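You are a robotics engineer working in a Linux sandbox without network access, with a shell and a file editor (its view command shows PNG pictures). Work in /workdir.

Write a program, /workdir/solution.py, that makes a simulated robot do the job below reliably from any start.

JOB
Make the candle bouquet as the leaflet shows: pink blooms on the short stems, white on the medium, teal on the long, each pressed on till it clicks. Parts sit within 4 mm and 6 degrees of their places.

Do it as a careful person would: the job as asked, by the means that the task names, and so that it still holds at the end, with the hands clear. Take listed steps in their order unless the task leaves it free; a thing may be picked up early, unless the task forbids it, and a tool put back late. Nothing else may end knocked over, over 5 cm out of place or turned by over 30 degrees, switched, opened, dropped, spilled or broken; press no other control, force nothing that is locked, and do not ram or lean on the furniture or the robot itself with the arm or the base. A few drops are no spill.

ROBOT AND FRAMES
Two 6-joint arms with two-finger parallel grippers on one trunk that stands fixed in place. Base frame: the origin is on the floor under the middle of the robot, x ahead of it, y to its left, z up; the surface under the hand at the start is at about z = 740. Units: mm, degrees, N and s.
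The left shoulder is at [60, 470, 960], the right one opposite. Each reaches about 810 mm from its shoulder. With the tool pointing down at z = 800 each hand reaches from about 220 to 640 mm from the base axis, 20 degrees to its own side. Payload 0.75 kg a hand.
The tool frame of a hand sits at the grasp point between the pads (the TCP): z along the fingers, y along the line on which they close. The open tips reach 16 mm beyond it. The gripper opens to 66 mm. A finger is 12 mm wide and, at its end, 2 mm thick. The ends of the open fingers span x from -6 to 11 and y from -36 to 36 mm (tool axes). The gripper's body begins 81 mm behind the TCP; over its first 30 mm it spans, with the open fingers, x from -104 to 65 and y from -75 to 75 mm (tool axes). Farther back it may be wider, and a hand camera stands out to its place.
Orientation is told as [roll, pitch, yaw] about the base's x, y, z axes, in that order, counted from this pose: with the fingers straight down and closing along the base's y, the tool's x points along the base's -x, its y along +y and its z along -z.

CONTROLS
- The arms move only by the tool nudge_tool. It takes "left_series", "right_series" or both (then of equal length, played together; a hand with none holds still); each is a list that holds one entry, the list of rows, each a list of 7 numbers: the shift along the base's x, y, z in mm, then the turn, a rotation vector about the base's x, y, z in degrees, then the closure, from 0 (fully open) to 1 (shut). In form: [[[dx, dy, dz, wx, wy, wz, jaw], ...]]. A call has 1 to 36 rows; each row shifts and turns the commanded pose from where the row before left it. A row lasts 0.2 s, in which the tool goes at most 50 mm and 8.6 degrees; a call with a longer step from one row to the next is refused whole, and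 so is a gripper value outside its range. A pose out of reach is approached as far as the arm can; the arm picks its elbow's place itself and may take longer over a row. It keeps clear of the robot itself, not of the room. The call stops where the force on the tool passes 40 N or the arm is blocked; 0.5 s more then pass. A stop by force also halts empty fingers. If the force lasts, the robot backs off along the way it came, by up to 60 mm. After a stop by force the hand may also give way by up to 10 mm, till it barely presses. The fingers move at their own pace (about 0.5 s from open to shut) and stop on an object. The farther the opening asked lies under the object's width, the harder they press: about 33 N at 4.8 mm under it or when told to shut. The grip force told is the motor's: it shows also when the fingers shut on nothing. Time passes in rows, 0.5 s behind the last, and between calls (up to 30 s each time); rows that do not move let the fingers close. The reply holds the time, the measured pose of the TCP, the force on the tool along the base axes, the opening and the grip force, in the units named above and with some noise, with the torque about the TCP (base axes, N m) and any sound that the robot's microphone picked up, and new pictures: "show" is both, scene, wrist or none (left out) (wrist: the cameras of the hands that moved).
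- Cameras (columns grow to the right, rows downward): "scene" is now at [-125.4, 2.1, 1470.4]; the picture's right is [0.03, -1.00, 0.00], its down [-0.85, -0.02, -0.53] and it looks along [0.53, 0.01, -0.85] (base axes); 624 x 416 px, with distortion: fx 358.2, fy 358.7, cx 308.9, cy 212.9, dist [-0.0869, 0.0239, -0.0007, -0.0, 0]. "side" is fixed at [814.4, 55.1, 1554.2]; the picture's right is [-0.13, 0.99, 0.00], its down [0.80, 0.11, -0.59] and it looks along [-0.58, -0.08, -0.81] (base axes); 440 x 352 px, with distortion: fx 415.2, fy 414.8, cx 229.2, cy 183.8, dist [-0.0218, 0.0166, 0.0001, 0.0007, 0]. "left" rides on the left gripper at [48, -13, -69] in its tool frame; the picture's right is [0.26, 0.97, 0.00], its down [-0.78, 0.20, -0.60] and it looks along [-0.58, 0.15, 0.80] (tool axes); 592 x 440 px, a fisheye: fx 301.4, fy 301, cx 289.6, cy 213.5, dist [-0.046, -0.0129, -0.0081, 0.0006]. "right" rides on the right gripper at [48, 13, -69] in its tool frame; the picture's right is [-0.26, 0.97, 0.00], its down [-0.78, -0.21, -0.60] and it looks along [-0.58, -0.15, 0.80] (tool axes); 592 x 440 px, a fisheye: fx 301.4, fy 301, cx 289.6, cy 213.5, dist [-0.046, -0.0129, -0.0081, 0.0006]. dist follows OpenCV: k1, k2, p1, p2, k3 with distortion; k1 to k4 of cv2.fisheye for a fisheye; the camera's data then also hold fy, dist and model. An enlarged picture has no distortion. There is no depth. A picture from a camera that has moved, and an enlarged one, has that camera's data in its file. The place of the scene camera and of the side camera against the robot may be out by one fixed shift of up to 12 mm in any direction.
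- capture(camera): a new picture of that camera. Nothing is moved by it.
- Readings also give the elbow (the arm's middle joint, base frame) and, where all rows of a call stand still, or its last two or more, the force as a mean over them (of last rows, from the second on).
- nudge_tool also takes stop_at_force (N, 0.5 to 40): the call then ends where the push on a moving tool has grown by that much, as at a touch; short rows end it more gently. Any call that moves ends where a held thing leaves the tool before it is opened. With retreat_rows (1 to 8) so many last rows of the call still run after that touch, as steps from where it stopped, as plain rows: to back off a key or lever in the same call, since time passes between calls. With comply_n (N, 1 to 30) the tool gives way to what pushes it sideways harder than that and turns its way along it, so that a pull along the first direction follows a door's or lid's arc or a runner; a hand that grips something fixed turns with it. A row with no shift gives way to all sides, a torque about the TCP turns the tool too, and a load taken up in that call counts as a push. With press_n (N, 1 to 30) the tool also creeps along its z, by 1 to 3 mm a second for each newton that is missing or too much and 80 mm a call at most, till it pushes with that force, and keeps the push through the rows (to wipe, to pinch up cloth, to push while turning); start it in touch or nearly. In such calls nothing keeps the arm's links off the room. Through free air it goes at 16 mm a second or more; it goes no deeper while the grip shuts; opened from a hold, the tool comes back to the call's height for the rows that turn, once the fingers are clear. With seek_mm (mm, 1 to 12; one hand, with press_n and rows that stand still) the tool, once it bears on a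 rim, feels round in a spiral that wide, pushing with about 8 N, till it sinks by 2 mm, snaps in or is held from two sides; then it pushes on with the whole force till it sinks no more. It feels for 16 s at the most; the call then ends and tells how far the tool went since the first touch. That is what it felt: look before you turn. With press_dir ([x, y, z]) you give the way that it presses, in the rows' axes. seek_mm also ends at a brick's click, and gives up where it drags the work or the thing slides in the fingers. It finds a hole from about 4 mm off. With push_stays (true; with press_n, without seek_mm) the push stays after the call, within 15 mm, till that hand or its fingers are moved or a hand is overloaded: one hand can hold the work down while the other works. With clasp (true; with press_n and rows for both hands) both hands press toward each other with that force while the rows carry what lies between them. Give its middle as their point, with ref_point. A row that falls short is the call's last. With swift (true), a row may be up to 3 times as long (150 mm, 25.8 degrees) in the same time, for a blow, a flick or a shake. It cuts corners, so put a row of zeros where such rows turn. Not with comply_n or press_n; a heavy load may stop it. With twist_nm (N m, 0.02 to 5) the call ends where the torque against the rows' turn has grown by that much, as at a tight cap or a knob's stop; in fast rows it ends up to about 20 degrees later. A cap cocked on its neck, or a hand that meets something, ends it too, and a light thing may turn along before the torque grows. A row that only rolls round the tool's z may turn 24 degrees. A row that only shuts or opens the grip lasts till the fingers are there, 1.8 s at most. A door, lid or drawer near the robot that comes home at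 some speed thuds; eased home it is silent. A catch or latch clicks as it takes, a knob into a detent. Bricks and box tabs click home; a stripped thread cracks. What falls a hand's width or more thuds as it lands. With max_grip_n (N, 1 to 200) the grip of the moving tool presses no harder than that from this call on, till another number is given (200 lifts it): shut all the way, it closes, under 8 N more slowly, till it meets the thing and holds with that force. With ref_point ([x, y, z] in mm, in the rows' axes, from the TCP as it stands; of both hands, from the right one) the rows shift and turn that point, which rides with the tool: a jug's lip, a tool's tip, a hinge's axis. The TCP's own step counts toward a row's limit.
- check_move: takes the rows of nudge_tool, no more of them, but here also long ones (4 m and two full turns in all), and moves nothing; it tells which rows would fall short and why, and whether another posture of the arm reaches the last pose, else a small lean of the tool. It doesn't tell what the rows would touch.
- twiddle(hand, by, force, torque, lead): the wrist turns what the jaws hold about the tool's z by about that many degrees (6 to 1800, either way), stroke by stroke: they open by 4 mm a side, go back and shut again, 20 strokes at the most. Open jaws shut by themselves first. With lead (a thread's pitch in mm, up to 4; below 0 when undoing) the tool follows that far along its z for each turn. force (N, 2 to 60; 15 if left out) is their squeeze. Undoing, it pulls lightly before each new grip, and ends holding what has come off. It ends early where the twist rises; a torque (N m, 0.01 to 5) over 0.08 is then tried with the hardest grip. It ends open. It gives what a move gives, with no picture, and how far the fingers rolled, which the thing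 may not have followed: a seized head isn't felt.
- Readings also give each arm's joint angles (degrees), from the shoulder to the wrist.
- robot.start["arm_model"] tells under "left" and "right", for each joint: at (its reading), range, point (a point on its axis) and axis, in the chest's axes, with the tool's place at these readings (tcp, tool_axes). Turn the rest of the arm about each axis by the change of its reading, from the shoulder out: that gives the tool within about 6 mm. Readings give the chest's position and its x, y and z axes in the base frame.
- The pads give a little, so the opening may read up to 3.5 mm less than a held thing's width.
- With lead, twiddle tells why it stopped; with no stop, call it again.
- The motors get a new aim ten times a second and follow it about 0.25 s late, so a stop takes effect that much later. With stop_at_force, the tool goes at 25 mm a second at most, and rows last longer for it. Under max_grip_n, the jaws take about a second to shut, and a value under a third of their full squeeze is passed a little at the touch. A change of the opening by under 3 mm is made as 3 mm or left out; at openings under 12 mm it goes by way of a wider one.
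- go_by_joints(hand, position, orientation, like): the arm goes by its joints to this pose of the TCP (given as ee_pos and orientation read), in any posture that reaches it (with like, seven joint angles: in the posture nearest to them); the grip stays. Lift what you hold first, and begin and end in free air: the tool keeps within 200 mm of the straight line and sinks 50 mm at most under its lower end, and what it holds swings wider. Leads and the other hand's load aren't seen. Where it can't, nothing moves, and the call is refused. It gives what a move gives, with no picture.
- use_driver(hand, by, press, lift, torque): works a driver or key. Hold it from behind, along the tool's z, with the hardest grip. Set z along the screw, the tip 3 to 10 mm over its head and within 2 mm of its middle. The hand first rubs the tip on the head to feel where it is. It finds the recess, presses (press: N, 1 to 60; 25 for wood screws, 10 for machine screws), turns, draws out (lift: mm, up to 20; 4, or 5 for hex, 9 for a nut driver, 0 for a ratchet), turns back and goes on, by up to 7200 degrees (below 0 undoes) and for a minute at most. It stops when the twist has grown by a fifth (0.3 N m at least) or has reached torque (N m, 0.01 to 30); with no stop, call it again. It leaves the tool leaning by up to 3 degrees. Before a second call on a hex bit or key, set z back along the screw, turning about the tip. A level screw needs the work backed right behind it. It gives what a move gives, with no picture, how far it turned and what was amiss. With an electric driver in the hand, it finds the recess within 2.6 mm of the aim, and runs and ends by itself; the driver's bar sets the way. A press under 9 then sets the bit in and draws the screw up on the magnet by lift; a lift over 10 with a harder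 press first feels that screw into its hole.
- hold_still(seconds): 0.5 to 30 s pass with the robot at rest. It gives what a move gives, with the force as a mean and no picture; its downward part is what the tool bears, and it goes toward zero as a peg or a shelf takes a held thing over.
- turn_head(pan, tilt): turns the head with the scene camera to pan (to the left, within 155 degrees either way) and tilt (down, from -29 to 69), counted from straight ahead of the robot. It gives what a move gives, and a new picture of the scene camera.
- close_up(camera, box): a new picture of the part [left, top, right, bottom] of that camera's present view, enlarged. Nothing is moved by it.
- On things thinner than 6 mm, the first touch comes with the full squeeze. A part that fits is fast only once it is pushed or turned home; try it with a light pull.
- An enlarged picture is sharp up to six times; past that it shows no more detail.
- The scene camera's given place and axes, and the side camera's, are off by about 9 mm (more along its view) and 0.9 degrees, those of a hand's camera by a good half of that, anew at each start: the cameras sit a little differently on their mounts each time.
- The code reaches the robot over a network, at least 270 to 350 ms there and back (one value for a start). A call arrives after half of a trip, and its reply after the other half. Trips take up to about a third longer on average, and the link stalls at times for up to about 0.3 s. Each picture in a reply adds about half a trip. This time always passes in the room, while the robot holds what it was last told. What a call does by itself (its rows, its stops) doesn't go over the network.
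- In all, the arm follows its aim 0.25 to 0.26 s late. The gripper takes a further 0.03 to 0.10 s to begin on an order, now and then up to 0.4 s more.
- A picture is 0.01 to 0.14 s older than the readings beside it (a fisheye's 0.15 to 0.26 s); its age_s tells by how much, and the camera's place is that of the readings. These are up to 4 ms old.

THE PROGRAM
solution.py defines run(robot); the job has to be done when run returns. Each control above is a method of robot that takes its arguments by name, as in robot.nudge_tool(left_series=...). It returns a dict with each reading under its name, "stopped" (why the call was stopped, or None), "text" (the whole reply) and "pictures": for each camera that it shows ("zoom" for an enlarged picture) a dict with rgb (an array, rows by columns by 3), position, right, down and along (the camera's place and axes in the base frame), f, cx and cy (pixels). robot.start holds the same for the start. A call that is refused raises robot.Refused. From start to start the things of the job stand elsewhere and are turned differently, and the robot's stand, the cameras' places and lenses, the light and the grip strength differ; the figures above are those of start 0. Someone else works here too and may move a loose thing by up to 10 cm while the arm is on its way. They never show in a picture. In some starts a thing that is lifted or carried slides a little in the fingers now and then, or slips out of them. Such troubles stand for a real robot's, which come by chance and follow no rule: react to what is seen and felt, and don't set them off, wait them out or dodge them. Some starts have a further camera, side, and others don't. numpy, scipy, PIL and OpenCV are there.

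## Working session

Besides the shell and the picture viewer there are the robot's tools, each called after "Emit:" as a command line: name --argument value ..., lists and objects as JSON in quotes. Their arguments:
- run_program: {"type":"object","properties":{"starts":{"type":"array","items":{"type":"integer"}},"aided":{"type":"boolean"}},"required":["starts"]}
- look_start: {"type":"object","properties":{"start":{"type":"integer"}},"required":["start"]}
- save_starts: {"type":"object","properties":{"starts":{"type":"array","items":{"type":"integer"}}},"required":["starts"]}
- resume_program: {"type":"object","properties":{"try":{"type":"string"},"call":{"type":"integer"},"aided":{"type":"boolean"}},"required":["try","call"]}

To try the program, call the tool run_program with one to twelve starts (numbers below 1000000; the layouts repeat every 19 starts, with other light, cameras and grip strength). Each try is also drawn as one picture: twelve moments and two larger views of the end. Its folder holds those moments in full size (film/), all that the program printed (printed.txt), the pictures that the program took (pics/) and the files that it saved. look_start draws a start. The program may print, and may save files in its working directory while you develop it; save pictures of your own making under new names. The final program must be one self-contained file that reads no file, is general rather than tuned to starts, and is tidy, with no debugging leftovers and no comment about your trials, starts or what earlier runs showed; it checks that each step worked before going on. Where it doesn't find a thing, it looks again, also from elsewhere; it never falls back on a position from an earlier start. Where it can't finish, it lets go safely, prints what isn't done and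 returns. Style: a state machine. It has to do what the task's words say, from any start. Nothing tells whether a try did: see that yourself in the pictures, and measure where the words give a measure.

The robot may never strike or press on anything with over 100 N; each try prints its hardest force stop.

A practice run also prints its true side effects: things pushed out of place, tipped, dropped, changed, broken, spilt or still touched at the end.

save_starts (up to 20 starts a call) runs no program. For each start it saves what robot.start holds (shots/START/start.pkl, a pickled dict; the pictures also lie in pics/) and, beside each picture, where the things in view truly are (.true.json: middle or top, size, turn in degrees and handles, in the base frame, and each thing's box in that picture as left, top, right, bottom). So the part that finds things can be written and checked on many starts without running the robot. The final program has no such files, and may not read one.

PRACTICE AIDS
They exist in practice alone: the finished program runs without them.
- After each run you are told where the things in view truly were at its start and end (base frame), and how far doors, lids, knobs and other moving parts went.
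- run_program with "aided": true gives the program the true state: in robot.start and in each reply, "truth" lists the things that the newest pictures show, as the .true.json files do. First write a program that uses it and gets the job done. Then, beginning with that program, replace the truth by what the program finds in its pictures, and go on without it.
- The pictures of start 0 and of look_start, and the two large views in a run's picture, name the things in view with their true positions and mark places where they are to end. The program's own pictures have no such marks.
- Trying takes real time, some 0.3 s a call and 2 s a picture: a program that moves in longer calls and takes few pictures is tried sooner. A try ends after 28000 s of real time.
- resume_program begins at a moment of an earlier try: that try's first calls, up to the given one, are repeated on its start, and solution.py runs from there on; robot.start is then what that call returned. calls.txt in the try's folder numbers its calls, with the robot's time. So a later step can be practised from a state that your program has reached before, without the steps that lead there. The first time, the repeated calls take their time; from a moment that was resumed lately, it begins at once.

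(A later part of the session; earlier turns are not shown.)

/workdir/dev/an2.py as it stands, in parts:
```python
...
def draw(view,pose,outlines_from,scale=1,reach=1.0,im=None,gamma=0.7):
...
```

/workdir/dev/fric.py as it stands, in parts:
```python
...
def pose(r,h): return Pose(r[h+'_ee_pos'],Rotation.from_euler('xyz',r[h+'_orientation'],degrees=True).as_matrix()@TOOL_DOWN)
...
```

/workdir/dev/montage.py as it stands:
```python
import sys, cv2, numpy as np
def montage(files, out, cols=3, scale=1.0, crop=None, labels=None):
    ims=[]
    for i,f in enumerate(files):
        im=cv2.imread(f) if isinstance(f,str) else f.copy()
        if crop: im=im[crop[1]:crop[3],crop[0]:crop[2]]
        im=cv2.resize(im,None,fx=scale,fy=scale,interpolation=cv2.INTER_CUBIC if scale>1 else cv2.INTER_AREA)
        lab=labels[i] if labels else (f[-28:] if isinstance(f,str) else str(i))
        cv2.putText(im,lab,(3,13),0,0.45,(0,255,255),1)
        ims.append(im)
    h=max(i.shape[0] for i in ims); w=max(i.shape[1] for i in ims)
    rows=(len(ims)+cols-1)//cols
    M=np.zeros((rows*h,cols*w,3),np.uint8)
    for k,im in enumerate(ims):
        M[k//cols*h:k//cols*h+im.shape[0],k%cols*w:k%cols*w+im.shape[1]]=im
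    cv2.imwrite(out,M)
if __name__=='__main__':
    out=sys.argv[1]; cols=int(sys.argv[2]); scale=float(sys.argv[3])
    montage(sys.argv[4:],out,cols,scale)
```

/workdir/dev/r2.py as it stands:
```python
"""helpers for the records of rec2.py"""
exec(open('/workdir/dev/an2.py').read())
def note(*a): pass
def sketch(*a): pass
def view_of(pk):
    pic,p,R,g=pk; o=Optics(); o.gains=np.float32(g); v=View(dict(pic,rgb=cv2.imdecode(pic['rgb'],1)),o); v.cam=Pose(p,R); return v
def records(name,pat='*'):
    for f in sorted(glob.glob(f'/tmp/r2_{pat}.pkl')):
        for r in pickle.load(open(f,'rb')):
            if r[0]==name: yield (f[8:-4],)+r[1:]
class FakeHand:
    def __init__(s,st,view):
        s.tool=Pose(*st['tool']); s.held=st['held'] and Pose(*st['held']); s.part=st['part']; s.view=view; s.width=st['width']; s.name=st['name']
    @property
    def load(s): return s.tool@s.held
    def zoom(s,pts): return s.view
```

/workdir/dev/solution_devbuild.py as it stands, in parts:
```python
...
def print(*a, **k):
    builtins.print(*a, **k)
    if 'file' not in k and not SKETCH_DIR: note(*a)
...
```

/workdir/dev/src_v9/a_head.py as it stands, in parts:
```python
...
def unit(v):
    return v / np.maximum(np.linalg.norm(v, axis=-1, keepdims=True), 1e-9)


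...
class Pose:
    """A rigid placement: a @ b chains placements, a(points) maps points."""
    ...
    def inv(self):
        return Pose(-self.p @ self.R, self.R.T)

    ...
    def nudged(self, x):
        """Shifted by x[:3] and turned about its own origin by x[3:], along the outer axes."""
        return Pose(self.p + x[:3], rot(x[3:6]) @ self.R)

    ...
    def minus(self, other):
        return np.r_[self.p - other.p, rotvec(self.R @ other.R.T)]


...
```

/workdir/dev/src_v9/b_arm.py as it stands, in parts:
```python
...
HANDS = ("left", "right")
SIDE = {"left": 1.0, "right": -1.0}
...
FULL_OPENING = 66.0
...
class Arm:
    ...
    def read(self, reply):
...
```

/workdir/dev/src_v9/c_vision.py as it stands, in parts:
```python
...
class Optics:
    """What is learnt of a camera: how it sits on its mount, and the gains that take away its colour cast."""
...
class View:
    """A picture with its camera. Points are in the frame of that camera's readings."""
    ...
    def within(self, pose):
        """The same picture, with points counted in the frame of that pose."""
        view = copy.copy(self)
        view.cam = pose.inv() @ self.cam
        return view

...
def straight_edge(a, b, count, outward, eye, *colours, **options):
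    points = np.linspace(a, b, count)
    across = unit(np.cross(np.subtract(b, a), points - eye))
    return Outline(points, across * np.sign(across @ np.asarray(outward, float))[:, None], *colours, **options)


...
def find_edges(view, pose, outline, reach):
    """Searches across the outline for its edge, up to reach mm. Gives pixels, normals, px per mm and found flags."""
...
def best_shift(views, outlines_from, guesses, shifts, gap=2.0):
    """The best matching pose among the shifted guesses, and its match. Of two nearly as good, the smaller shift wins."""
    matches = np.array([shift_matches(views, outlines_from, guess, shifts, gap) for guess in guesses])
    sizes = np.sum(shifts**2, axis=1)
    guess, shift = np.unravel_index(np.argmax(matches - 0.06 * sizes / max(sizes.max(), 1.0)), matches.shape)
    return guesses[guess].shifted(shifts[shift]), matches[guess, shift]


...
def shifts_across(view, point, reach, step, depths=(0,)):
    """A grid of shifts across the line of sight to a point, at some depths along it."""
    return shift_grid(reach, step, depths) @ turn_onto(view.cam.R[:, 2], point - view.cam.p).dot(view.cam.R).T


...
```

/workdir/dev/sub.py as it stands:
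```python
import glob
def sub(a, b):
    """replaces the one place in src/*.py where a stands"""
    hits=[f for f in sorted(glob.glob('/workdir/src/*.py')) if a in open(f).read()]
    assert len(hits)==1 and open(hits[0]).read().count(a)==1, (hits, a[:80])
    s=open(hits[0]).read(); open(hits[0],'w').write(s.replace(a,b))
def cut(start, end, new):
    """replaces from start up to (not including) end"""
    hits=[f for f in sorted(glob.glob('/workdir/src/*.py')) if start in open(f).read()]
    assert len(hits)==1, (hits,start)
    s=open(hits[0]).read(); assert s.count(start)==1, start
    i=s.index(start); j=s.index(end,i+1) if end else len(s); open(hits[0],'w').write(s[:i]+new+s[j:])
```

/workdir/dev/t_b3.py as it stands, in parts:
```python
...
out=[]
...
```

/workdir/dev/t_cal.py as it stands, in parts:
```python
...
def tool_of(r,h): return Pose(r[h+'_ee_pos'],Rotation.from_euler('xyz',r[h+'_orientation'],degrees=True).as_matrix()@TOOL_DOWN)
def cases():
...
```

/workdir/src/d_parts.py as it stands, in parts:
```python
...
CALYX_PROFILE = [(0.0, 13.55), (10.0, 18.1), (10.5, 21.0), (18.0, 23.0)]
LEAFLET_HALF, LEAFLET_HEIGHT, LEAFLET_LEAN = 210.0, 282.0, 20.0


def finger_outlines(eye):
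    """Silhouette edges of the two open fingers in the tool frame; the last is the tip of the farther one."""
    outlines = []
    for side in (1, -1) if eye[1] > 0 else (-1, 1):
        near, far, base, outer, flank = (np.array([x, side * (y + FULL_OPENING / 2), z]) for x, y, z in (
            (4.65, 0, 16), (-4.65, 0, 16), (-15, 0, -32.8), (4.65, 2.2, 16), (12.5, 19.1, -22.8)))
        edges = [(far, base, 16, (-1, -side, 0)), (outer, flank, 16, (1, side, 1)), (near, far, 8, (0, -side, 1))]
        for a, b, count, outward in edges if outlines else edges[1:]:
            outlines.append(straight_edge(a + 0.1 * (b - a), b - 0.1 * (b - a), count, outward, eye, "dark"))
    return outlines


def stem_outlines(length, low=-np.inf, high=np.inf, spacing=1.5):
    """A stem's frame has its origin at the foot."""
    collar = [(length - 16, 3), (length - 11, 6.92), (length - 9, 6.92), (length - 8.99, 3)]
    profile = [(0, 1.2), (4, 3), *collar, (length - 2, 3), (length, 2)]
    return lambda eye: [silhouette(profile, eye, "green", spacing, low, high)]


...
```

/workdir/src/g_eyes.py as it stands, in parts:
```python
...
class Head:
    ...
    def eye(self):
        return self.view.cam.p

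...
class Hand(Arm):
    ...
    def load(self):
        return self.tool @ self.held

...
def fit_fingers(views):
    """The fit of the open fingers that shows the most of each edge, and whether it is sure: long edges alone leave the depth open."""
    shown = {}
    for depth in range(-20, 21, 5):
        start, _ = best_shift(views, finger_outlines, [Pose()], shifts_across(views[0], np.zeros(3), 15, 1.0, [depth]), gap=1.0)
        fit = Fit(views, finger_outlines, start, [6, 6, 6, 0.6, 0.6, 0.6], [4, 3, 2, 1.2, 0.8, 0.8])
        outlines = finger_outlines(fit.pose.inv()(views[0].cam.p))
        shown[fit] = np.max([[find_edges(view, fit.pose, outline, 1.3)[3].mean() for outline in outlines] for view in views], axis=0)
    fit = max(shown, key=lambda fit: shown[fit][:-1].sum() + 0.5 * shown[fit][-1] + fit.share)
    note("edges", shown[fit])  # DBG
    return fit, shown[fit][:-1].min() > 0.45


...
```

```bash
cd /workdir && cat > dev/t_cal4.py <<'E'
__name__='x'
exec(open('/workdir/dev/t_cal.py').read())
def note(*a):
    global EDGES
    if a[0]=='edges': EDGES=a[1]
for d in sorted(glob.glob('shots/10??')):
    st=pickle.load(open(d+'/start.pkl','rb'))
    for h in HANDS:
        views=[View(st['pictures'][h],Optics()).within(tool_of(st,h))]
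        b,sure=fit_fingers(views); print(d[6:],h,b.pose.minus(Pose()),b.count,sure,EDGES)
E
python3 dev/t_cal4.py
```

```text
1000 left [ 3.88 -7.   -3.47  0.42 -0.02  0.25] 50 False [1.   1.   0.75 0.44 1.  ]
1000 right [ 6.83  3.97 -0.82  0.12  0.03  0.08] 62 True [1.   1.   1.   0.94 1.  ]
1001 left [-1.21 -0.02  1.77  0.55  0.12 -0.42] 59 True [1.   1.   1.   0.75 1.  ]
1001 right [ 1.42  2.15 -3.69  0.23  0.14 -0.36] 63 True [1. 1. 1. 1. 1.]
1002 left [-0.34  0.89  0.93  0.21  0.06 -0.39] 46 True [1.   1.   0.88 0.56 0.  ]
1002 right [ 1.66 -3.17  0.72  0.34  0.51  0.3 ] 64 True [1. 1. 1. 1. 1.]
1003 left [ 2.51  0.09 -2.39 -0.19  0.26  0.16] 47 True [1.   1.   0.75 0.69 0.  ]
1003 right [ 20.89  -0.95 -15.36   0.23  -0.15  -0.1 ] 50 True [1. 1. 1. 1. 0.]
1004 left [ 1.38  4.22  6.63  0.08  0.44 -0.43] 53 True [1.   1.   1.   0.81 0.  ]
1004 right [ 9.52  0.67 -3.31  0.34  0.04  0.21] 63 True [1. 1. 1. 1. 1.]
1005 left [ 4.25 -3.64  5.36  0.23 -0.01 -0.08] 41 True [1.   1.   0.56 0.5  0.  ]
1005 right [ 7.06  2.12 -3.69  0.59 -0.07 -0.06] 64 True [1. 1. 1. 1. 1.]
1006 left [ 7.49 -5.4  -5.11  0.29  0.26 -0.46] 46 True [1.   1.   0.75 0.62 0.  ]
1006 right [ 4.07 -0.99  0.86  0.59  0.06 -0.51] 64 True [1. 1. 1. 1. 1.]
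1007 left [ 5.58 -1.21 -4.4  -0.13 -0.21  0.34] 54 True [1.   1.   1.   0.88 0.25]
1007 right [ 4.58  2.27 -1.1   0.26  0.23  0.2 ] 63 True [1.   1.   0.94 1.   1.  ]
1008 left [ 6.84 -5.44  0.98  0.34  0.19 -0.15] 42 False [0.94 1.   0.75 0.38 0.  ]
1008 right [ 0.75 -3.63 -5.1   0.33  0.44  0.23] 63 True [1. 1. 1. 1. 1.]
1009 left [ 3.08 -2.34  8.7  -0.12  0.39  0.09] 49 False [1.   1.   0.81 0.38 1.  ]
1009 right [-0.69 -2.57  0.11  0.57 -0.06 -0.54] 62 True [1. 1. 1. 1. 1.]
1010 left [ 7.16 -2.29 -7.61  0.06  0.21 -0.1 ] 47 True [1.   1.   0.81 0.62 0.  ]
1010 right [ 9.84 -2.44 -6.56  0.37  0.44  0.51] 55 True [1. 1. 1. 1. 1.]
1011 left [12.65 -1.77 -5.66 -0.72  0.04  0.16] 41 False [0.31 0.12 1.   1.   1.  ]
1011 right [ 0.33 -5.69  5.36  0.27  0.2   0.73] 64 True [1. 1. 1. 1. 1.]
1012 left [ 5.05  2.77 -6.98 -0.27  0.07 -0.34] 50 True [1.   1.   0.88 0.75 0.  ]
1012 right [-0.93 -1.58  1.64  0.2   0.17 -0.37] 64 True [1. 1. 1. 1. 1.]
1013 left [ 1.51  4.16 -1.69  0.27  0.52 -0.82] 45 True [0.88 1.   0.75 0.81 0.  ]
1013 right [ 3.39 -1.49 -2.46  0.47 -0.13  0.34] 63 True [1. 1. 1. 1. 1.]
1014 left [ 5.4  -0.76  8.35 -0.39  0.19 -0.31] 55 False [1.   1.   1.   0.44 1.  ]
1014 right [ 8.35 -5.91  0.1   0.3   0.33  0.42] 55 True [0.94 1.   1.   1.   1.  ]
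1015 left [-7.2  -2.12 17.42  0.36 -0.22  0.14] 47 True [1.   1.   0.88 0.56 0.  ]
1015 right [-2.91 -1.36  5.64  0.22  0.08 -0.35] 62 True [1.   0.75 1.   1.   1.  ]
1016 left [10.48 -4.66 -7.52 -0.54 -0.03 -0.05] 59 True [1.   1.   1.   0.69 1.  ]
1016 right [ 4.14 -5.26 -7.22  0.48  0.05  0.66] 64 True [1. 1. 1. 1. 1.]
1017 left [-3.09 -0.92  6.04  0.61  0.01 -0.16] 52 False [1.   1.   1.   0.31 1.  ]
1017 right [ 3.42 -2.35 -3.84  0.05 -0.13  0.79] 64 True [1. 1. 1. 1. 1.]
1018 left [ 5.7   0.21  0.67  0.02  0.82 -0.25] 53 True [1.   1.   1.   0.81 0.  ]
1018 right [ 8.72  1.87 -7.06  0.45  0.31  0.19] 64 True [1. 1. 1. 1. 1.]
1019 left [-3.14  7.57 12.17 -0.12 -0.23 -0.26] 42 False [1.   1.   0.69 0.44 0.  ]
1019 right [  1.41 -10.8    3.42   0.32   0.26   0.36] 55 True [1. 1. 1. 1. 1.]
```

```bash
cd /workdir && cat > dev/t_cal5.py <<'E'
__name__='x'
exec(open('/workdir/dev/t_cal.py').read())
fs=[]
for s,h in ((1003,'right'),(1015,'left'),(1019,'right'),(1011,'left')):
    st=pickle.load(open(f'shots/{s}/start.pkl','rb'))
    views=[View(st['pictures'][h],Optics()).within(tool_of(st,h))]
    b,sure=fit_fingers(views); f=f'/tmp/c{s}{h}.png'; cv2.imwrite(f,draw(views[0],b.pose,finger_outlines,scale=2)); fs.append(f)
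    print(s,h,views[0].cam.p,views[0].focal,views[0].centre,views[0].dist)
os.system('python3 dev/montage.py /tmp/fing.png 2 0.8 '+' '.join(fs))
E
python3 dev/t_cal5.py
```

```text
1003 right [ 48.7   12.12 -71.12] [301.4 301. ] [289.6 213.5] [-0.05 -0.01 -0.01  0.  ]
1015 left [ 43.75 -12.34 -62.96] [301.4 301. ] [289.6 213.5] [-0.05 -0.01 -0.01  0.  ]
1019 right [ 48.65  12.09 -71.09] [301.4 301. ] [289.6 213.5] [-0.05 -0.01 -0.01  0.  ]
1011 left [ 47.93 -13.71 -69.04] [301.4 301. ] [289.6 213.5] [-0.05 -0.01 -0.01  0.  ]
```

View /tmp/fing.png

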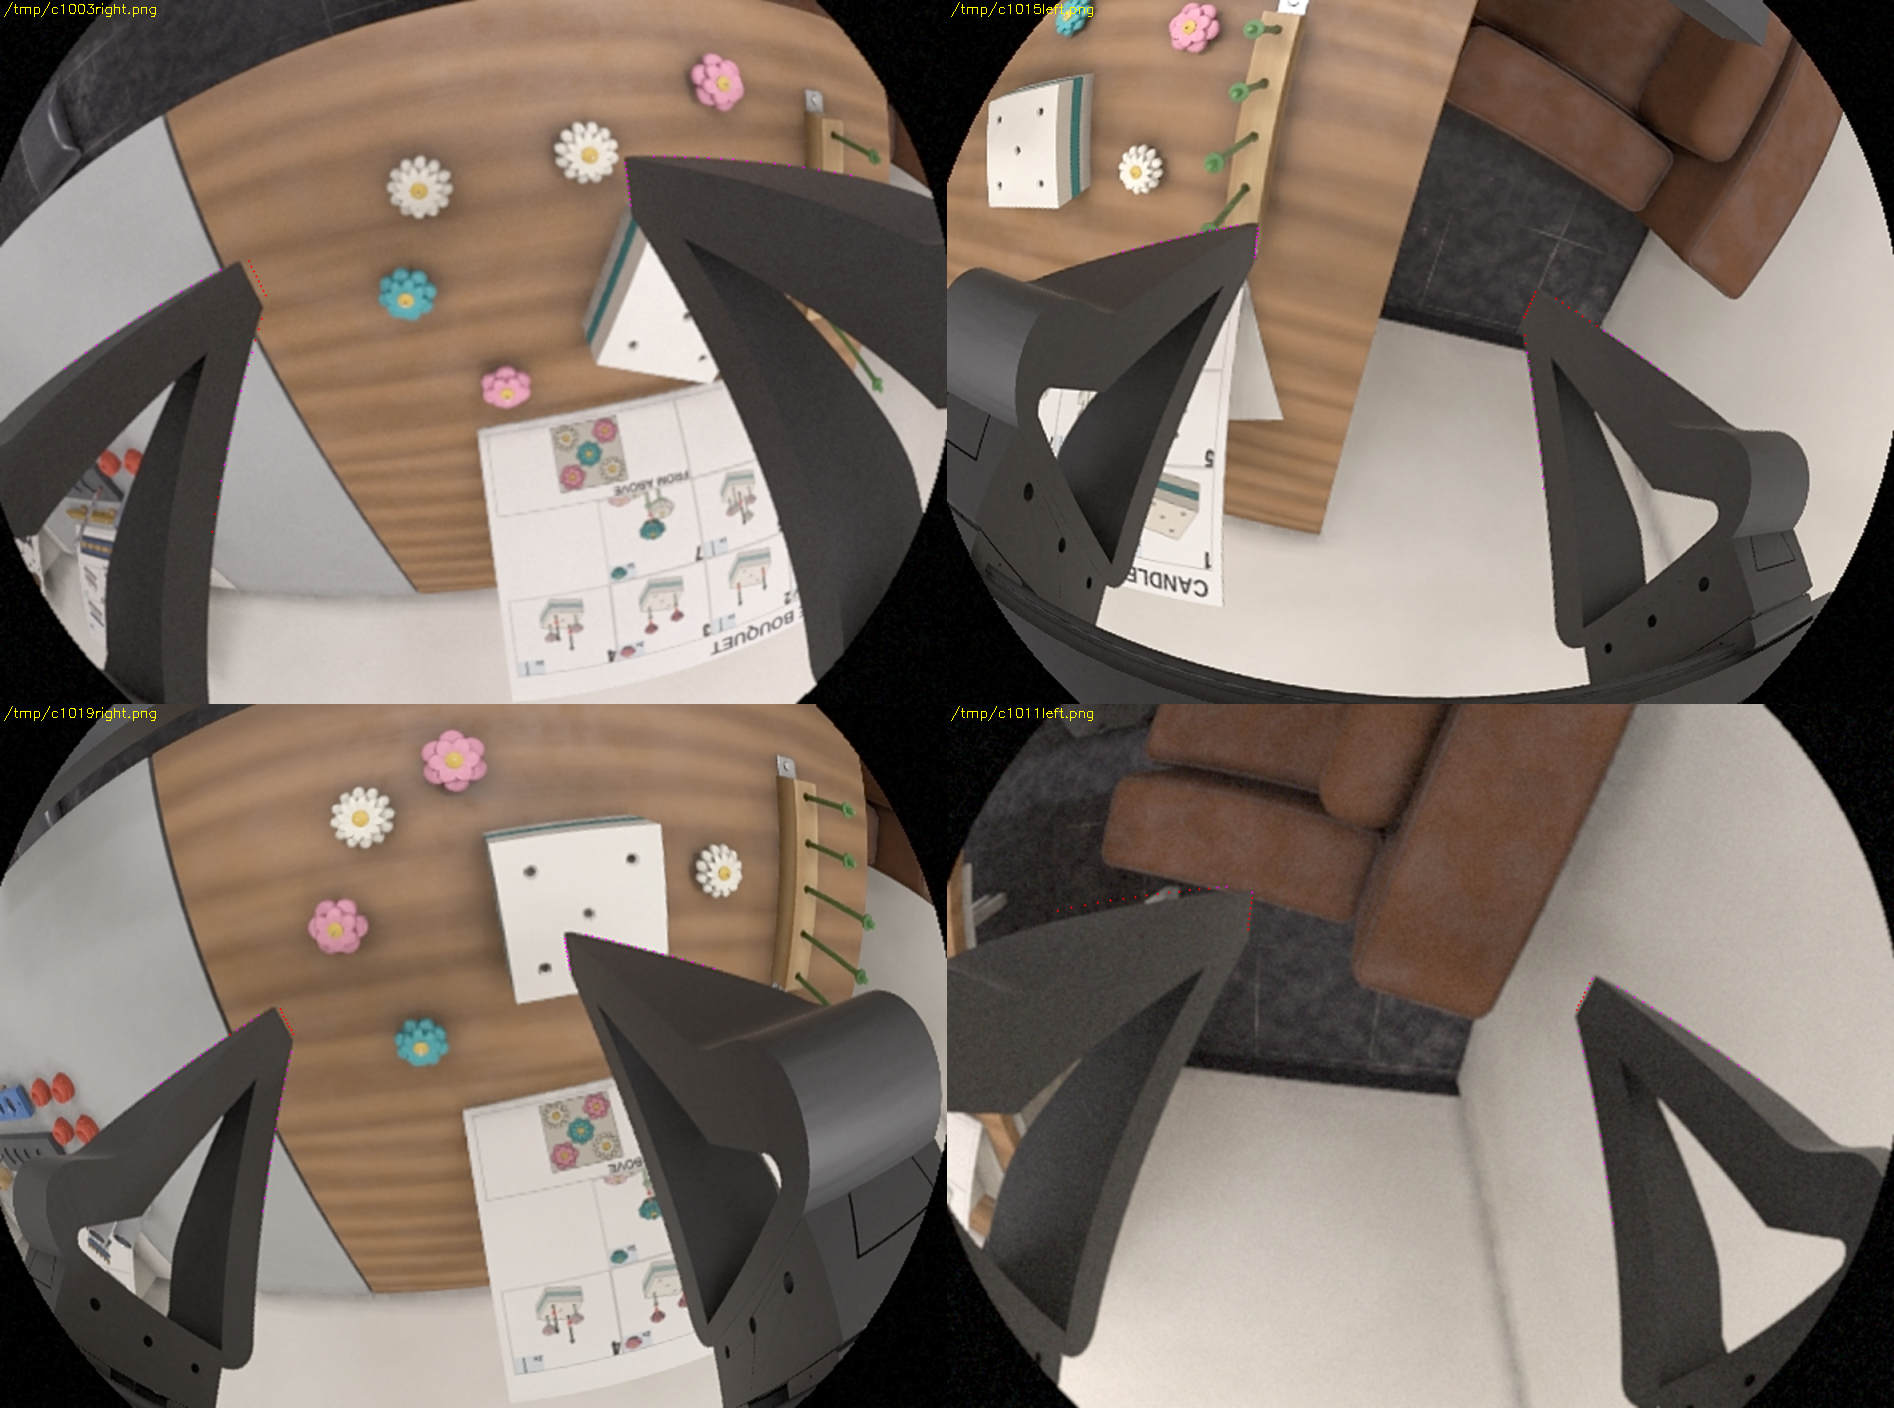

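```bash
cd /workdir && cat > dev/t_ba.py <<'E'
__name__='x'
exec(open('/workdir/dev/t_cal.py').read())
def allcases():
    yield from cases()
    for d in sorted(glob.glob('shots/10??')):
        st=pickle.load(open(d+'/start.pkl','rb'))
        for h in HANDS: yield int(d[6:]),h,[View(st['pictures'][h],Optics()).within(tool_of(st,h))]
D=[]
for s,h,views in allcases():
    b,sure=fit_fingers(views)
    if not sure: continue
    obs=[]
    for v in views:
        K=np.array([[v.focal[0],0,v.centre[0]],[0,v.focal[1],v.centre[1]],[0,0,1.]])
        for k,o in enumerate(finger_outlines(b.pose.inv()(v.cam.p))):
            e,n,sc,f,sh=find_edges(v,b.pose,o,2.2 if k==4 else 0.8)
            if f.sum()<4: continue
            xy=cv2.fisheye.undistortPoints(e[f][None].astype(np.float64),K,v.dist[:4])[0]
            obs.append((k,unit(np.c_[xy,np.ones(len(xy))])))
    D.append((s,h,views[0].cam.p,views[0].cam.R,(b.pose.inv()@views[0].cam).minus(views[0].cam),obs))
pickle.dump(D,open('/tmp/ba.pkl','wb')); print(len(D))
E
python3 dev/t_ba.py; cat > dev/t_ba2.py <<'E'
exec(open('/workdir/dev/r2.py').read())
from scipy.optimize import least_squares
from scipy.sparse import lil_matrix
D=pickle.load(open('/tmp/ba.pkl','rb'))
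# edges: near flank, near tip, far back, far flank, far tip
def lines(m,s):
    P=lambda x,y,z,side: np.array([x,side*(y+33),z])
    flank=lambda side:(P(4.65+m[0],2.2+m[1],16,side),P(12.5+m[2],19.1+m[3],-22.8,side))
    tip=lambda side:(P(4.65,m[8],16+m[9],side),P(-4.65,m[8],16+m[10],side))
    back=lambda side:(P(-4.65+m[4],m[5],16,side),P(-15+m[6],m[7],-32.8,side))
    return [flank(s),tip(s),back(-s),flank(-s),tip(-s)]
NM=11
def case_res(m,x,d):
    s,h,p,R,x0,obs=d; cam=Pose(p,R).nudged(x); L=lines(m,-SIDE[h]); out=[]
    for k,rays in obs:
        a,b=L[k]; n=unit(np.cross(rays@cam.R.T,b-a)); out.append(n@(a-cam.p))
    return out
def solve(sig):
    def fun(v):
        m=v[:NM]; r=[m/sig]
        for i,d in enumerate(D):
            x=v[NM+6*i:NM+6*i+6]; r+=[np.concatenate(case_res(m,x,d))/0.1,x/[7,7,7,.4,.4,.4]]
        return np.concatenate(r)
    v0=np.r_[np.zeros(NM),np.concatenate([d[4] for d in D])]
    S=lil_matrix((len(fun(v0)),len(v0))); S[:,:NM]=1; j=NM
    for i,d in enumerate(D):
        n=sum(len(o[1]) for o in d[5])+6; S[j:j+n,NM+6*i:NM+6*i+6]=1; j+=n
    r=least_squares(fun,v0,jac_sparsity=S,loss='soft_l1',f_scale=1.5,x_scale='jac',max_nfev=40)
    m,X=r.x[:NM],r.x[NM:].reshape(-1,6)
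    print('cost',round(r.cost),'m',m); print(' mount mean',X.mean(0),'sd',X.std(0))
    E=np.array([[np.median(np.concatenate([q for q,o in zip(case_res(m,x,d),d[5]) if o[0]==k] or [[np.nan]])) for k in range(5)] for x,d in zip(X,D)])
    print(' edge |res| 50/90/max',np.nanpercentile(np.abs(E),[50,90,100],axis=0).round(2).tolist())
    for x,d,e in zip(X,D,E):
        if d[0] in (79,1003,51): print('  ',d[0],d[1],x,'was',d[4],e)
solve(np.full(NM,0.001))
solve(np.array([2,2,6,6,2,2,6,6,.3,.5,.5]))
E
time python3 dev/t_ba2.py
```

```text
153
cost 5405 m [ 0.    0.    0.   -0.   -0.   -0.29 -0.   -0.    0.   -0.   -0.  ]
 mount mean [-3.48  0.62  0.3  -0.2  -0.14 -0.08] sd [4.37 2.78 5.39 0.69 0.35 0.48]
 edge |res| 50/90/max [[0.01, 0.01, 0.01, 0.01, 0.03], [0.02, 0.02, 0.04, 0.02, 0.07], [0.03, 0.06, 0.4, 0.08, 0.68]]
   79 left [-9.35  2.39  4.37  1.74  0.21  0.18] was [-9.18  0.49  3.93  0.57  0.13 -0.29] [-0.01  0.01 -0.08  0.02  0.07]
   79 right [-12.39  -2.2    3.65  -1.27  -0.66  -1.02] was [-12.41  -1.54   3.58  -0.85  -0.64  -0.86] [-0.   -0.    0.04 -0.01 -0.04]
   51 left [-7.73  4.27  6.57  0.88  0.34  0.58] was [-7.65  4.14  6.62  0.82  0.27  0.53] [ 0.01  0.01 -0.02  0.01  0.04]
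   51 right [-11.04  -0.22   3.16  -1.78  -0.63  -0.97] was [-10.86   2.02   2.65  -0.46  -0.69  -0.47] [ 0.02 -0.01  0.04 -0.02 -0.06]
   1003 left [-2.22  0.37  2.88  0.43 -0.37 -0.07] was [-2.25  0.    2.55  0.19 -0.26 -0.16] [ 0.    0.01  0.   -0.01   nan]
   1003 right [-21.26  -3.13  15.97  -2.95   0.25  -0.77] was [-21.06   0.77  15.24  -0.23   0.15   0.1 ] [ 0.01 -0.02  0.04 -0.03 -0.06]
cost 1374 m [ 16.63 -50.86  16.92 -52.06  53.25 -29.42  48.75 -26.26 -25.83 -56.08 -55.55]
 mount mean [-6.19  0.34  9.75 -0.07 -0.   -0.  ] sd [ 1.16 10.22  1.8   0.22  0.22  0.26]
 edge |res| 50/90/max [[0.0, 0.0, 0.0, 0.0, 0.01], [0.01, 0.01, 0.01, 0.01, 0.01], [0.02, 0.09, 0.07, 0.1, 0.2]]
   79 left [-7.18 10.74 10.02  0.56  0.15 -0.47] was [-9.18  0.49  3.93  0.57  0.13 -0.29] [-0.    0.   -0.01  0.    0.02]
   79 right [-8.51 -9.41 11.49 -0.15 -0.57 -0.46] was [-12.41  -1.54   3.58  -0.85  -0.64  -0.86] [-0.01 -0.    0.   -0.01 -0.  ]
   51 left [-6.77 11.24 10.28  0.17  0.27  0.12] was [-7.65  4.14  6.62  0.82  0.27  0.53] [-0.    0.   -0.    0.01  0.01]
   51 right [-8.38 -8.93 11.3  -0.33 -0.52 -0.21] was [-10.86   2.02   2.65  -0.46  -0.69  -0.47] [-0.    0.    0.01 -0.01 -0.01]
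   1003 left [-5.77 10.69  9.33  0.19 -0.05 -0.26] was [-2.25  0.    2.55  0.19 -0.26 -0.16] [-0.    0.   -0.   -0.01   nan]
   1003 right [-10.4   -9.19  14.27  -0.21   0.     0.24] was [-21.06   0.77  15.24  -0.23   0.15   0.1 ] [ 0.   -0.01  0.   -0.   -0.01]
real	0m44.719s
user	0m55.125s
sys	0m0.173s
```

```bash
cd /workdir && python3 - <<'E'
s=open('dev/t_ba2.py').read()
s=s.replace("a,b=L[k]; n=unit(np.cross(rays@cam.R.T,b-a)); out.append(n@(a-cam.p))","a,b=L[k]; n=unit(np.cross(a-cam.p,b-a)); out.append(90*(rays@cam.R.T)@n)")
s=s.replace("r+=[np.concatenate(case_res(m,x,d))/0.1,x/[7,7,7,.4,.4,.4]]","e=np.concatenate(case_res(m,x,d))/0.12; r+=[e/(1+(e/2)**2)**.25,x/[7,7,7,.4,.4,.4]]")
s=s.replace("loss='soft_l1',f_scale=1.5,","")
s=s.replace("solve(np.array([2,2,6,6,2,2,6,6,.3,.5,.5]))","solve(np.array([2,2,6,6,2,2,6,6,.01,.01,.01]))\nsolve(np.array([2,2,6,6,2,2,6,6,.5,.5,.5]))")
open('dev/t_ba2.py','w').write(s)
E
time python3 dev/t_ba2.py
```

```text
cost 4330 m [ 0.    0.    0.    0.   -0.   -0.01 -0.   -0.    0.   -0.   -0.  ]
 mount mean [-3.48  0.59  0.12 -0.22 -0.08 -0.08] sd [4.35 2.84 5.41 0.63 0.34 0.45]
 edge |res| 50/90/max [[0.01, 0.01, 0.04, 0.02, 0.08], [0.02, 0.02, 0.08, 0.04, 0.14], [0.03, 0.05, 0.29, 0.07, 0.58]]
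   79 left [-9.29  2.32  4.31  1.68  0.19  0.16] was [-9.18  0.49  3.93  0.57  0.13 -0.29] [ 0.02 -0.02  0.15 -0.04 -0.13]
   79 right [-12.37  -2.23   3.52  -1.26  -0.64  -1.03] was [-12.41  -1.54   3.58  -0.85  -0.64  -0.86] [-0.    0.01 -0.07  0.02  0.11]
   51 left [-7.7   4.37  6.48  0.92  0.36  0.6 ] was [-7.65  4.14  6.62  0.82  0.27  0.53] [ 0.   -0.01  0.08 -0.03 -0.08]
   51 right [-11.01  -0.14   3.05  -1.72  -0.62  -0.95] was [-10.86   2.02   2.65  -0.46  -0.69  -0.47] [-0.02  0.01 -0.09  0.03  0.13]
   1003 left [-2.22  0.01  2.56  0.21 -0.29 -0.16] was [-2.25  0.    2.55  0.19 -0.26 -0.16] [-0.   -0.01 -0.01  0.03   nan]
   1003 right [-21.09  -2.72  15.96  -2.66   0.1   -0.66] was [-21.06   0.77  15.24  -0.23   0.15   0.1 ] [-0.02  0.03 -0.13  0.06  0.2 ]
cost 2891 m [ 3.18  0.15  3.33 -0.6   2.38  0.25 -4.16  4.78 -0.   -0.01  0.01]
 mount mean [-0.51  0.8   0.35 -0.11 -0.02 -0.03] sd [4.4  3.2  5.53 0.29 0.34 0.31]
 edge |res| 50/90/max [[0.01, 0.01, 0.01, 0.01, 0.01], [0.01, 0.02, 0.03, 0.02, 0.04], [0.02, 0.06, 0.12, 0.07, 1.7]]
   79 left [-6.49  0.14  4.83  0.61  0.27 -0.44] was [-9.18  0.49  3.93  0.57  0.13 -0.29] [-0.01  0.    0.04 -0.01 -0.03]
   79 right [-9.4  -0.18  4.06 -0.25 -0.64 -0.54] was [-12.41  -1.54   3.58  -0.85  -0.64  -0.86] [ 0.01 -0.02 -0.01  0.    0.01]
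   51 left [-4.76  3.19  6.69  0.35  0.45  0.26] was [-7.65  4.14  6.62  0.82  0.27  0.53] [ 0.   -0.01  0.01 -0.   -0.01]
   51 right [-8.15  2.35  3.77 -0.49 -0.62 -0.33] was [-10.86   2.02   2.65  -0.46  -0.69  -0.47] [ 0.01  0.01 -0.03  0.    0.02]
   1003 left [ 0.6  -0.01  2.98  0.3  -0.15 -0.21] was [-2.25  0.    2.55  0.19 -0.26 -0.16] [-0.01 -0.01 -0.01  0.03   nan]
   1003 right [-18.38   1.43  17.14  -0.18   0.15   0.24] was [-21.06   0.77  15.24  -0.23   0.15   0.1 ] [-0.01  0.01 -0.02  0.01  0.02]
cost 2886 m [ 3.13  0.04  3.26 -0.7   2.43  0.18 -4.12  4.71 -0.06 -0.19 -0.09]
 mount mean [-0.62  0.79  0.33 -0.11 -0.   -0.03] sd [4.39 3.19 5.53 0.29 0.34 0.31]
 edge |res| 50/90/max [[0.01, 0.01, 0.01, 0.01, 0.01], [0.01, 0.02, 0.03, 0.02, 0.04], [0.02, 0.06, 0.12, 0.07, 1.7]]
   79 left [-6.59  0.17  4.8   0.61  0.29 -0.43] was [-9.18  0.49  3.93  0.57  0.13 -0.29] [-0.01 -0.    0.04 -0.01 -0.03]
   79 right [-9.5  -0.22  4.03 -0.25 -0.62 -0.54] was [-12.41  -1.54   3.58  -0.85  -0.64  -0.86] [ 0.01 -0.02 -0.01  0.    0.02]
   51 left [-4.87  3.22  6.66  0.35  0.47  0.26] was [-7.65  4.14  6.62  0.82  0.27  0.53] [ 0.   -0.    0.01 -0.   -0.01]
   51 right [-8.25  2.32  3.75 -0.49 -0.6  -0.34] was [-10.86   2.02   2.65  -0.46  -0.69  -0.47] [ 0.01  0.01 -0.03  0.    0.03]
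   1003 left [ 0.49  0.01  2.96  0.3  -0.14 -0.21] was [-2.25  0.    2.55  0.19 -0.26 -0.16] [-0.01 -0.01 -0.01  0.03   nan]
   1003 right [-18.46   1.4   17.1   -0.19   0.18   0.24] was [-21.06   0.77  15.24  -0.23   0.15   0.1 ] [-0.01  0.01 -0.02  0.01  0.03]
real	1m6.289s
user	1m17.640s
sys	0m0.180s
```

```bash
cd /workdir && cat > /tmp/ed.py <<'E'
exec(open('/workdir/dev/sub.py').read())
cut('def finger_outlines(eye):','def stem_outlines','''def finger_outlines(eye):
    """Silhouette edges of the two open fingers in the tool frame; the last is the tip of the farther one."""
    outlines = []
    for side in (1, -1) if eye[1] > 0 else (-1, 1):
        for a, b, outward, count in FINGER_EDGES if outlines else FINGER_EDGES[1:]:
            a, b = (np.array([a, b]) + [0, FULL_OPENING / 2, 0]) * [1, side, 1]
            outlines.append(straight_edge(a + 0.1 * (b - a), b - 0.1 * (b - a), count, np.multiply(outward, [1, side, 1]), eye, "dark"))
    return outlines


''')
sub('LEAFLET_HALF, LEAFLET_HEIGHT, LEAFLET_LEAN = 210.0, 282.0, 20.0\n','''LEAFLET_HALF, LEAFLET_HEIGHT, LEAFLET_LEAN = 210.0, 282.0, 20.0
FINGER_EDGES = [((-5.05, 0.25, 16), (-21.9, 4.8, -32.8), (-1, -1, 0), 16),  # back, flank and tip: ends, way outward, points
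                ((5.05, 2.35, 16), (13.05, 18.5, -22.8), (1, 1, 1), 16),
                ((5.05, 0, 16), (-5.05, 0, 16), (0, -1, 1), 8)]
''')
sub('    for depth in range(-20, 21, 5):\n        start, _ = best_shift(views, finger','    for depth in range(-30, 31, 5):\n        start, _ = best_shift(views, finger')
sub('shifts_across(views[0], np.zeros(3), 15, 1.0, [depth])','shifts_across(views[0], np.zeros(3), 18, 1.0, [depth])')
sub('[6, 6, 6, 0.6, 0.6, 0.6], [4, 3, 2, 1.2, 0.8, 0.8])','[6, 6, 6, 0.4, 0.4, 0.4], [4, 3, 2, 1.2, 0.8, 0.8])')
E
python3 /tmp/ed.py; cat > dev/t_cal6.py <<'E'
__name__='x'
exec(open('/workdir/dev/t_cal.py').read())
def note(*a):
    global EDGES
    if a[0]=='edges': EDGES=a[1]
def allcases():
    yield from cases()
    for d in sorted(glob.glob('shots/10??')):
        st=pickle.load(open(d+'/start.pkl','rb'))
        for h in HANDS: yield int(d[6:]),h,[View(st['pictures'][h],Optics()).within(tool_of(st,h))]
was={(d[0],d[1]):d[4] for d in pickle.load(open('/tmp/ba.pkl','rb'))}
M=[];C=[]
for s,h,views in allcases():
    b,sure=fit_fingers(views); x=(b.pose.inv()@views[0].cam).minus(views[0].cam)
    if sure: M.append(x)
    if (s,h) in was:
        old=views[0].cam.nudged(was[s,h])@views[0].cam.inv(); C.append((old@b.pose).p)
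    if (not sure and len(views)>1) or (sure and (s,h) in was and np.linalg.norm(C[-1])>1.2) or (sure and (s,h) not in was): print(s,h,x,b.count,sure,EDGES,C[-1])
M=np.array(M);C=np.array(C); print(len(M),M.mean(0),M.std(0)); print('tcp change',C.mean(0),C.std(0))
E
time python3 dev/t_cal6.py
```

```text
67 left [-11.27   2.69  10.68   0.09   0.24  -0.02] 111 True [1. 1. 1. 1. 1.] [ 0.02  0.18 -1.43]
51 right [-11.03   2.76   3.88  -0.26  -0.58  -0.23] 128 True [1. 1. 1. 1. 1.] [-0.03 -0.35 -1.24]
38 right [-5.84  4.45 -6.54 -0.22 -0.16  0.18] 116 True [1. 1. 1. 1. 1.] [-1.56 -2.27  4.02]
1003 right [-21.11   1.43  17.16  -0.19   0.1    0.24] 64 True [1. 1. 1. 1. 1.] [ 0.07 -0.55 -1.89]
1019 right [-1.4  10.76 -2.1  -0.13 -0.07 -0.06] 64 True [1. 1. 1. 1. 1.] [ 0.1  -0.18 -1.31]
153 [-3.28  0.89  0.34 -0.08 -0.03 -0.01] [4.4  3.27 5.56 0.23 0.26 0.27]
tcp change [-0.31 -0.05 -0.25] [0.16 0.27 0.5 ]
real	2m20.689s
user	2m17.337s
sys	0m0.363s
```

```bash
cd /workdir && grep -h "mount\|move \|held change\|width" runs/028_start38/notes.txt | cut -c1-110 | head -50; cat > /tmp/t.py <<'E'
__name__='x'
exec(open('/workdir/dev/t_cal.py').read())
was={(d[0],d[1]):d[4] for d in pickle.load(open('/tmp/ba.pkl','rb'))}
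for s,h,views in cases():
    if (s,h)==(38,'right'):
        b,sure=fit_fingers(views); old=(views[0].cam.nudged(was[s,h])@views[0].cam.inv()).inv()
        for i,v in enumerate(views):
            cv2.imwrite(f'/tmp/n{i}.png',draw(v,b.pose,finger_outlines,scale=2)); cv2.imwrite(f'/tmp/o{i}.png',draw(v,old,finger_outlines,scale=2))
        break
E
python3 /tmp/t.py; python3 dev/montage.py /tmp/fing.png 2 0.8 /tmp/n0.png /tmp/n1.png /tmp/o0.png /tmp/o1.png
```

```text
[13 24s] mount left [ 6.69 -3.84 -1.22 -0.13 -0.4  -0.23] 106 0.83
[19 41s] mount right [ 7.65 -2.31  2.59  0.56  0.1   0.5 ] 120 0.94
[25 47s] move short left ('slot', 0) 2 40.0 -75.59 -81.81 1.8
[33 83s] width 6.0
[66 145s] move short left ('slot', 0) 4 40.0 -75.59 -66.89 1.01
[78 186s] width 6.0
[102 227s] move short left ('slot', 1) 2 40.0 -70.83 -81.81 1.81
[115 258s] width 5.8
[147 317s] move short left ('slot', 1) 2 40.0 -70.83 -111.8 2.89
[156 344s] width 5.5
[183 388s] move pink left ('loose', 0) 4 35.0 -82.61 -51.93 0.69
[194 412s] width 44.2
[199 421s] held change [-2.7   0.45  0.92  0.11 -0.31 -0.08]
[216 442s] held change [ 0.55 -0.12 -0.48  0.22 -0.08 -0.02]
[230 474s] move pink right ('loose', 1) 4 45.0 78.95 51.3 1.13
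[239 498s] width 43.9
[245 507s] held change [-1.27  0.01  1.37  0.02 -0.63 -0.03]
[266 540s] move pink right ('loose', 0) 2 35.0 9.84 54.49 0.83
[276 562s] width 44.2
[281 570s] held change [-1.08  0.42  0.84 -0.08 -0.31  0.06]
[301 600s] move medium left ('slot', 2) 1 35.0 -71.84 -70.72 0.28
[313 627s] width 5.8
[346 685s] move medium left ('slot', 2) 3 30.0 -66.84 -42.7 0.45
[359 715s] width 6.0
[389 764s] move medium left ('slot', 3) 1 35.0 -63.47 -70.71 0.26
[400 789s] width 5.8
[432 844s] move medium left ('slot', 3) 1 30.0 -63.47 -15.71 1.11
[443 869s] width 5.5
[444 871s] Trouble: the left arm's move ended early: stopped in row 6 (left hand): the force on the tool passe
[447 875s] Trouble: the left arm's move ended early: stopped in row 5 (left hand): the held thing left the too
[457 882s] move medium left ('slot', 3) 1 30.0 34.03 -15.71 2.46
[467 906s] width 6.0
[500 954s] move white right ('loose', 0) None 45.0 -1.3 15.0 1.31
[511 978s] width 43.9
[529 1007s] move white right ('loose', 0) 1 40.0 11.3 56.83 0.83
[540 1029s] width 44.2
[546 1039s] held change [-1.28 -0.44  1.51  0.32 -0.82 -0.27]
[569 1073s] move white right ('loose', 0) 3 40.0 114.07 48.49 0.96
[583 1101s] width 44.2
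[589 1112s] held change [-0.07 -0.24  0.87  0.08 -0.13 -0.06]
[613 1148s] move long left ('slot', 4) 0 35.0 -55.61 -56.79 1.78
[627 1174s] width 6.0
[662 1233s] move long left ('slot', 4) 0 35.0 -55.61 -31.79 2.84
[674 1258s] width 6.5
[705 1306s] move teal right ('loose', 0) 0 40.0 95.47 52.78 0.83
[713 1325s] width 43.7
[719 1336s] held change [-0.8  -0.34  0.92 -0.12 -0.3   0.1 ]
```

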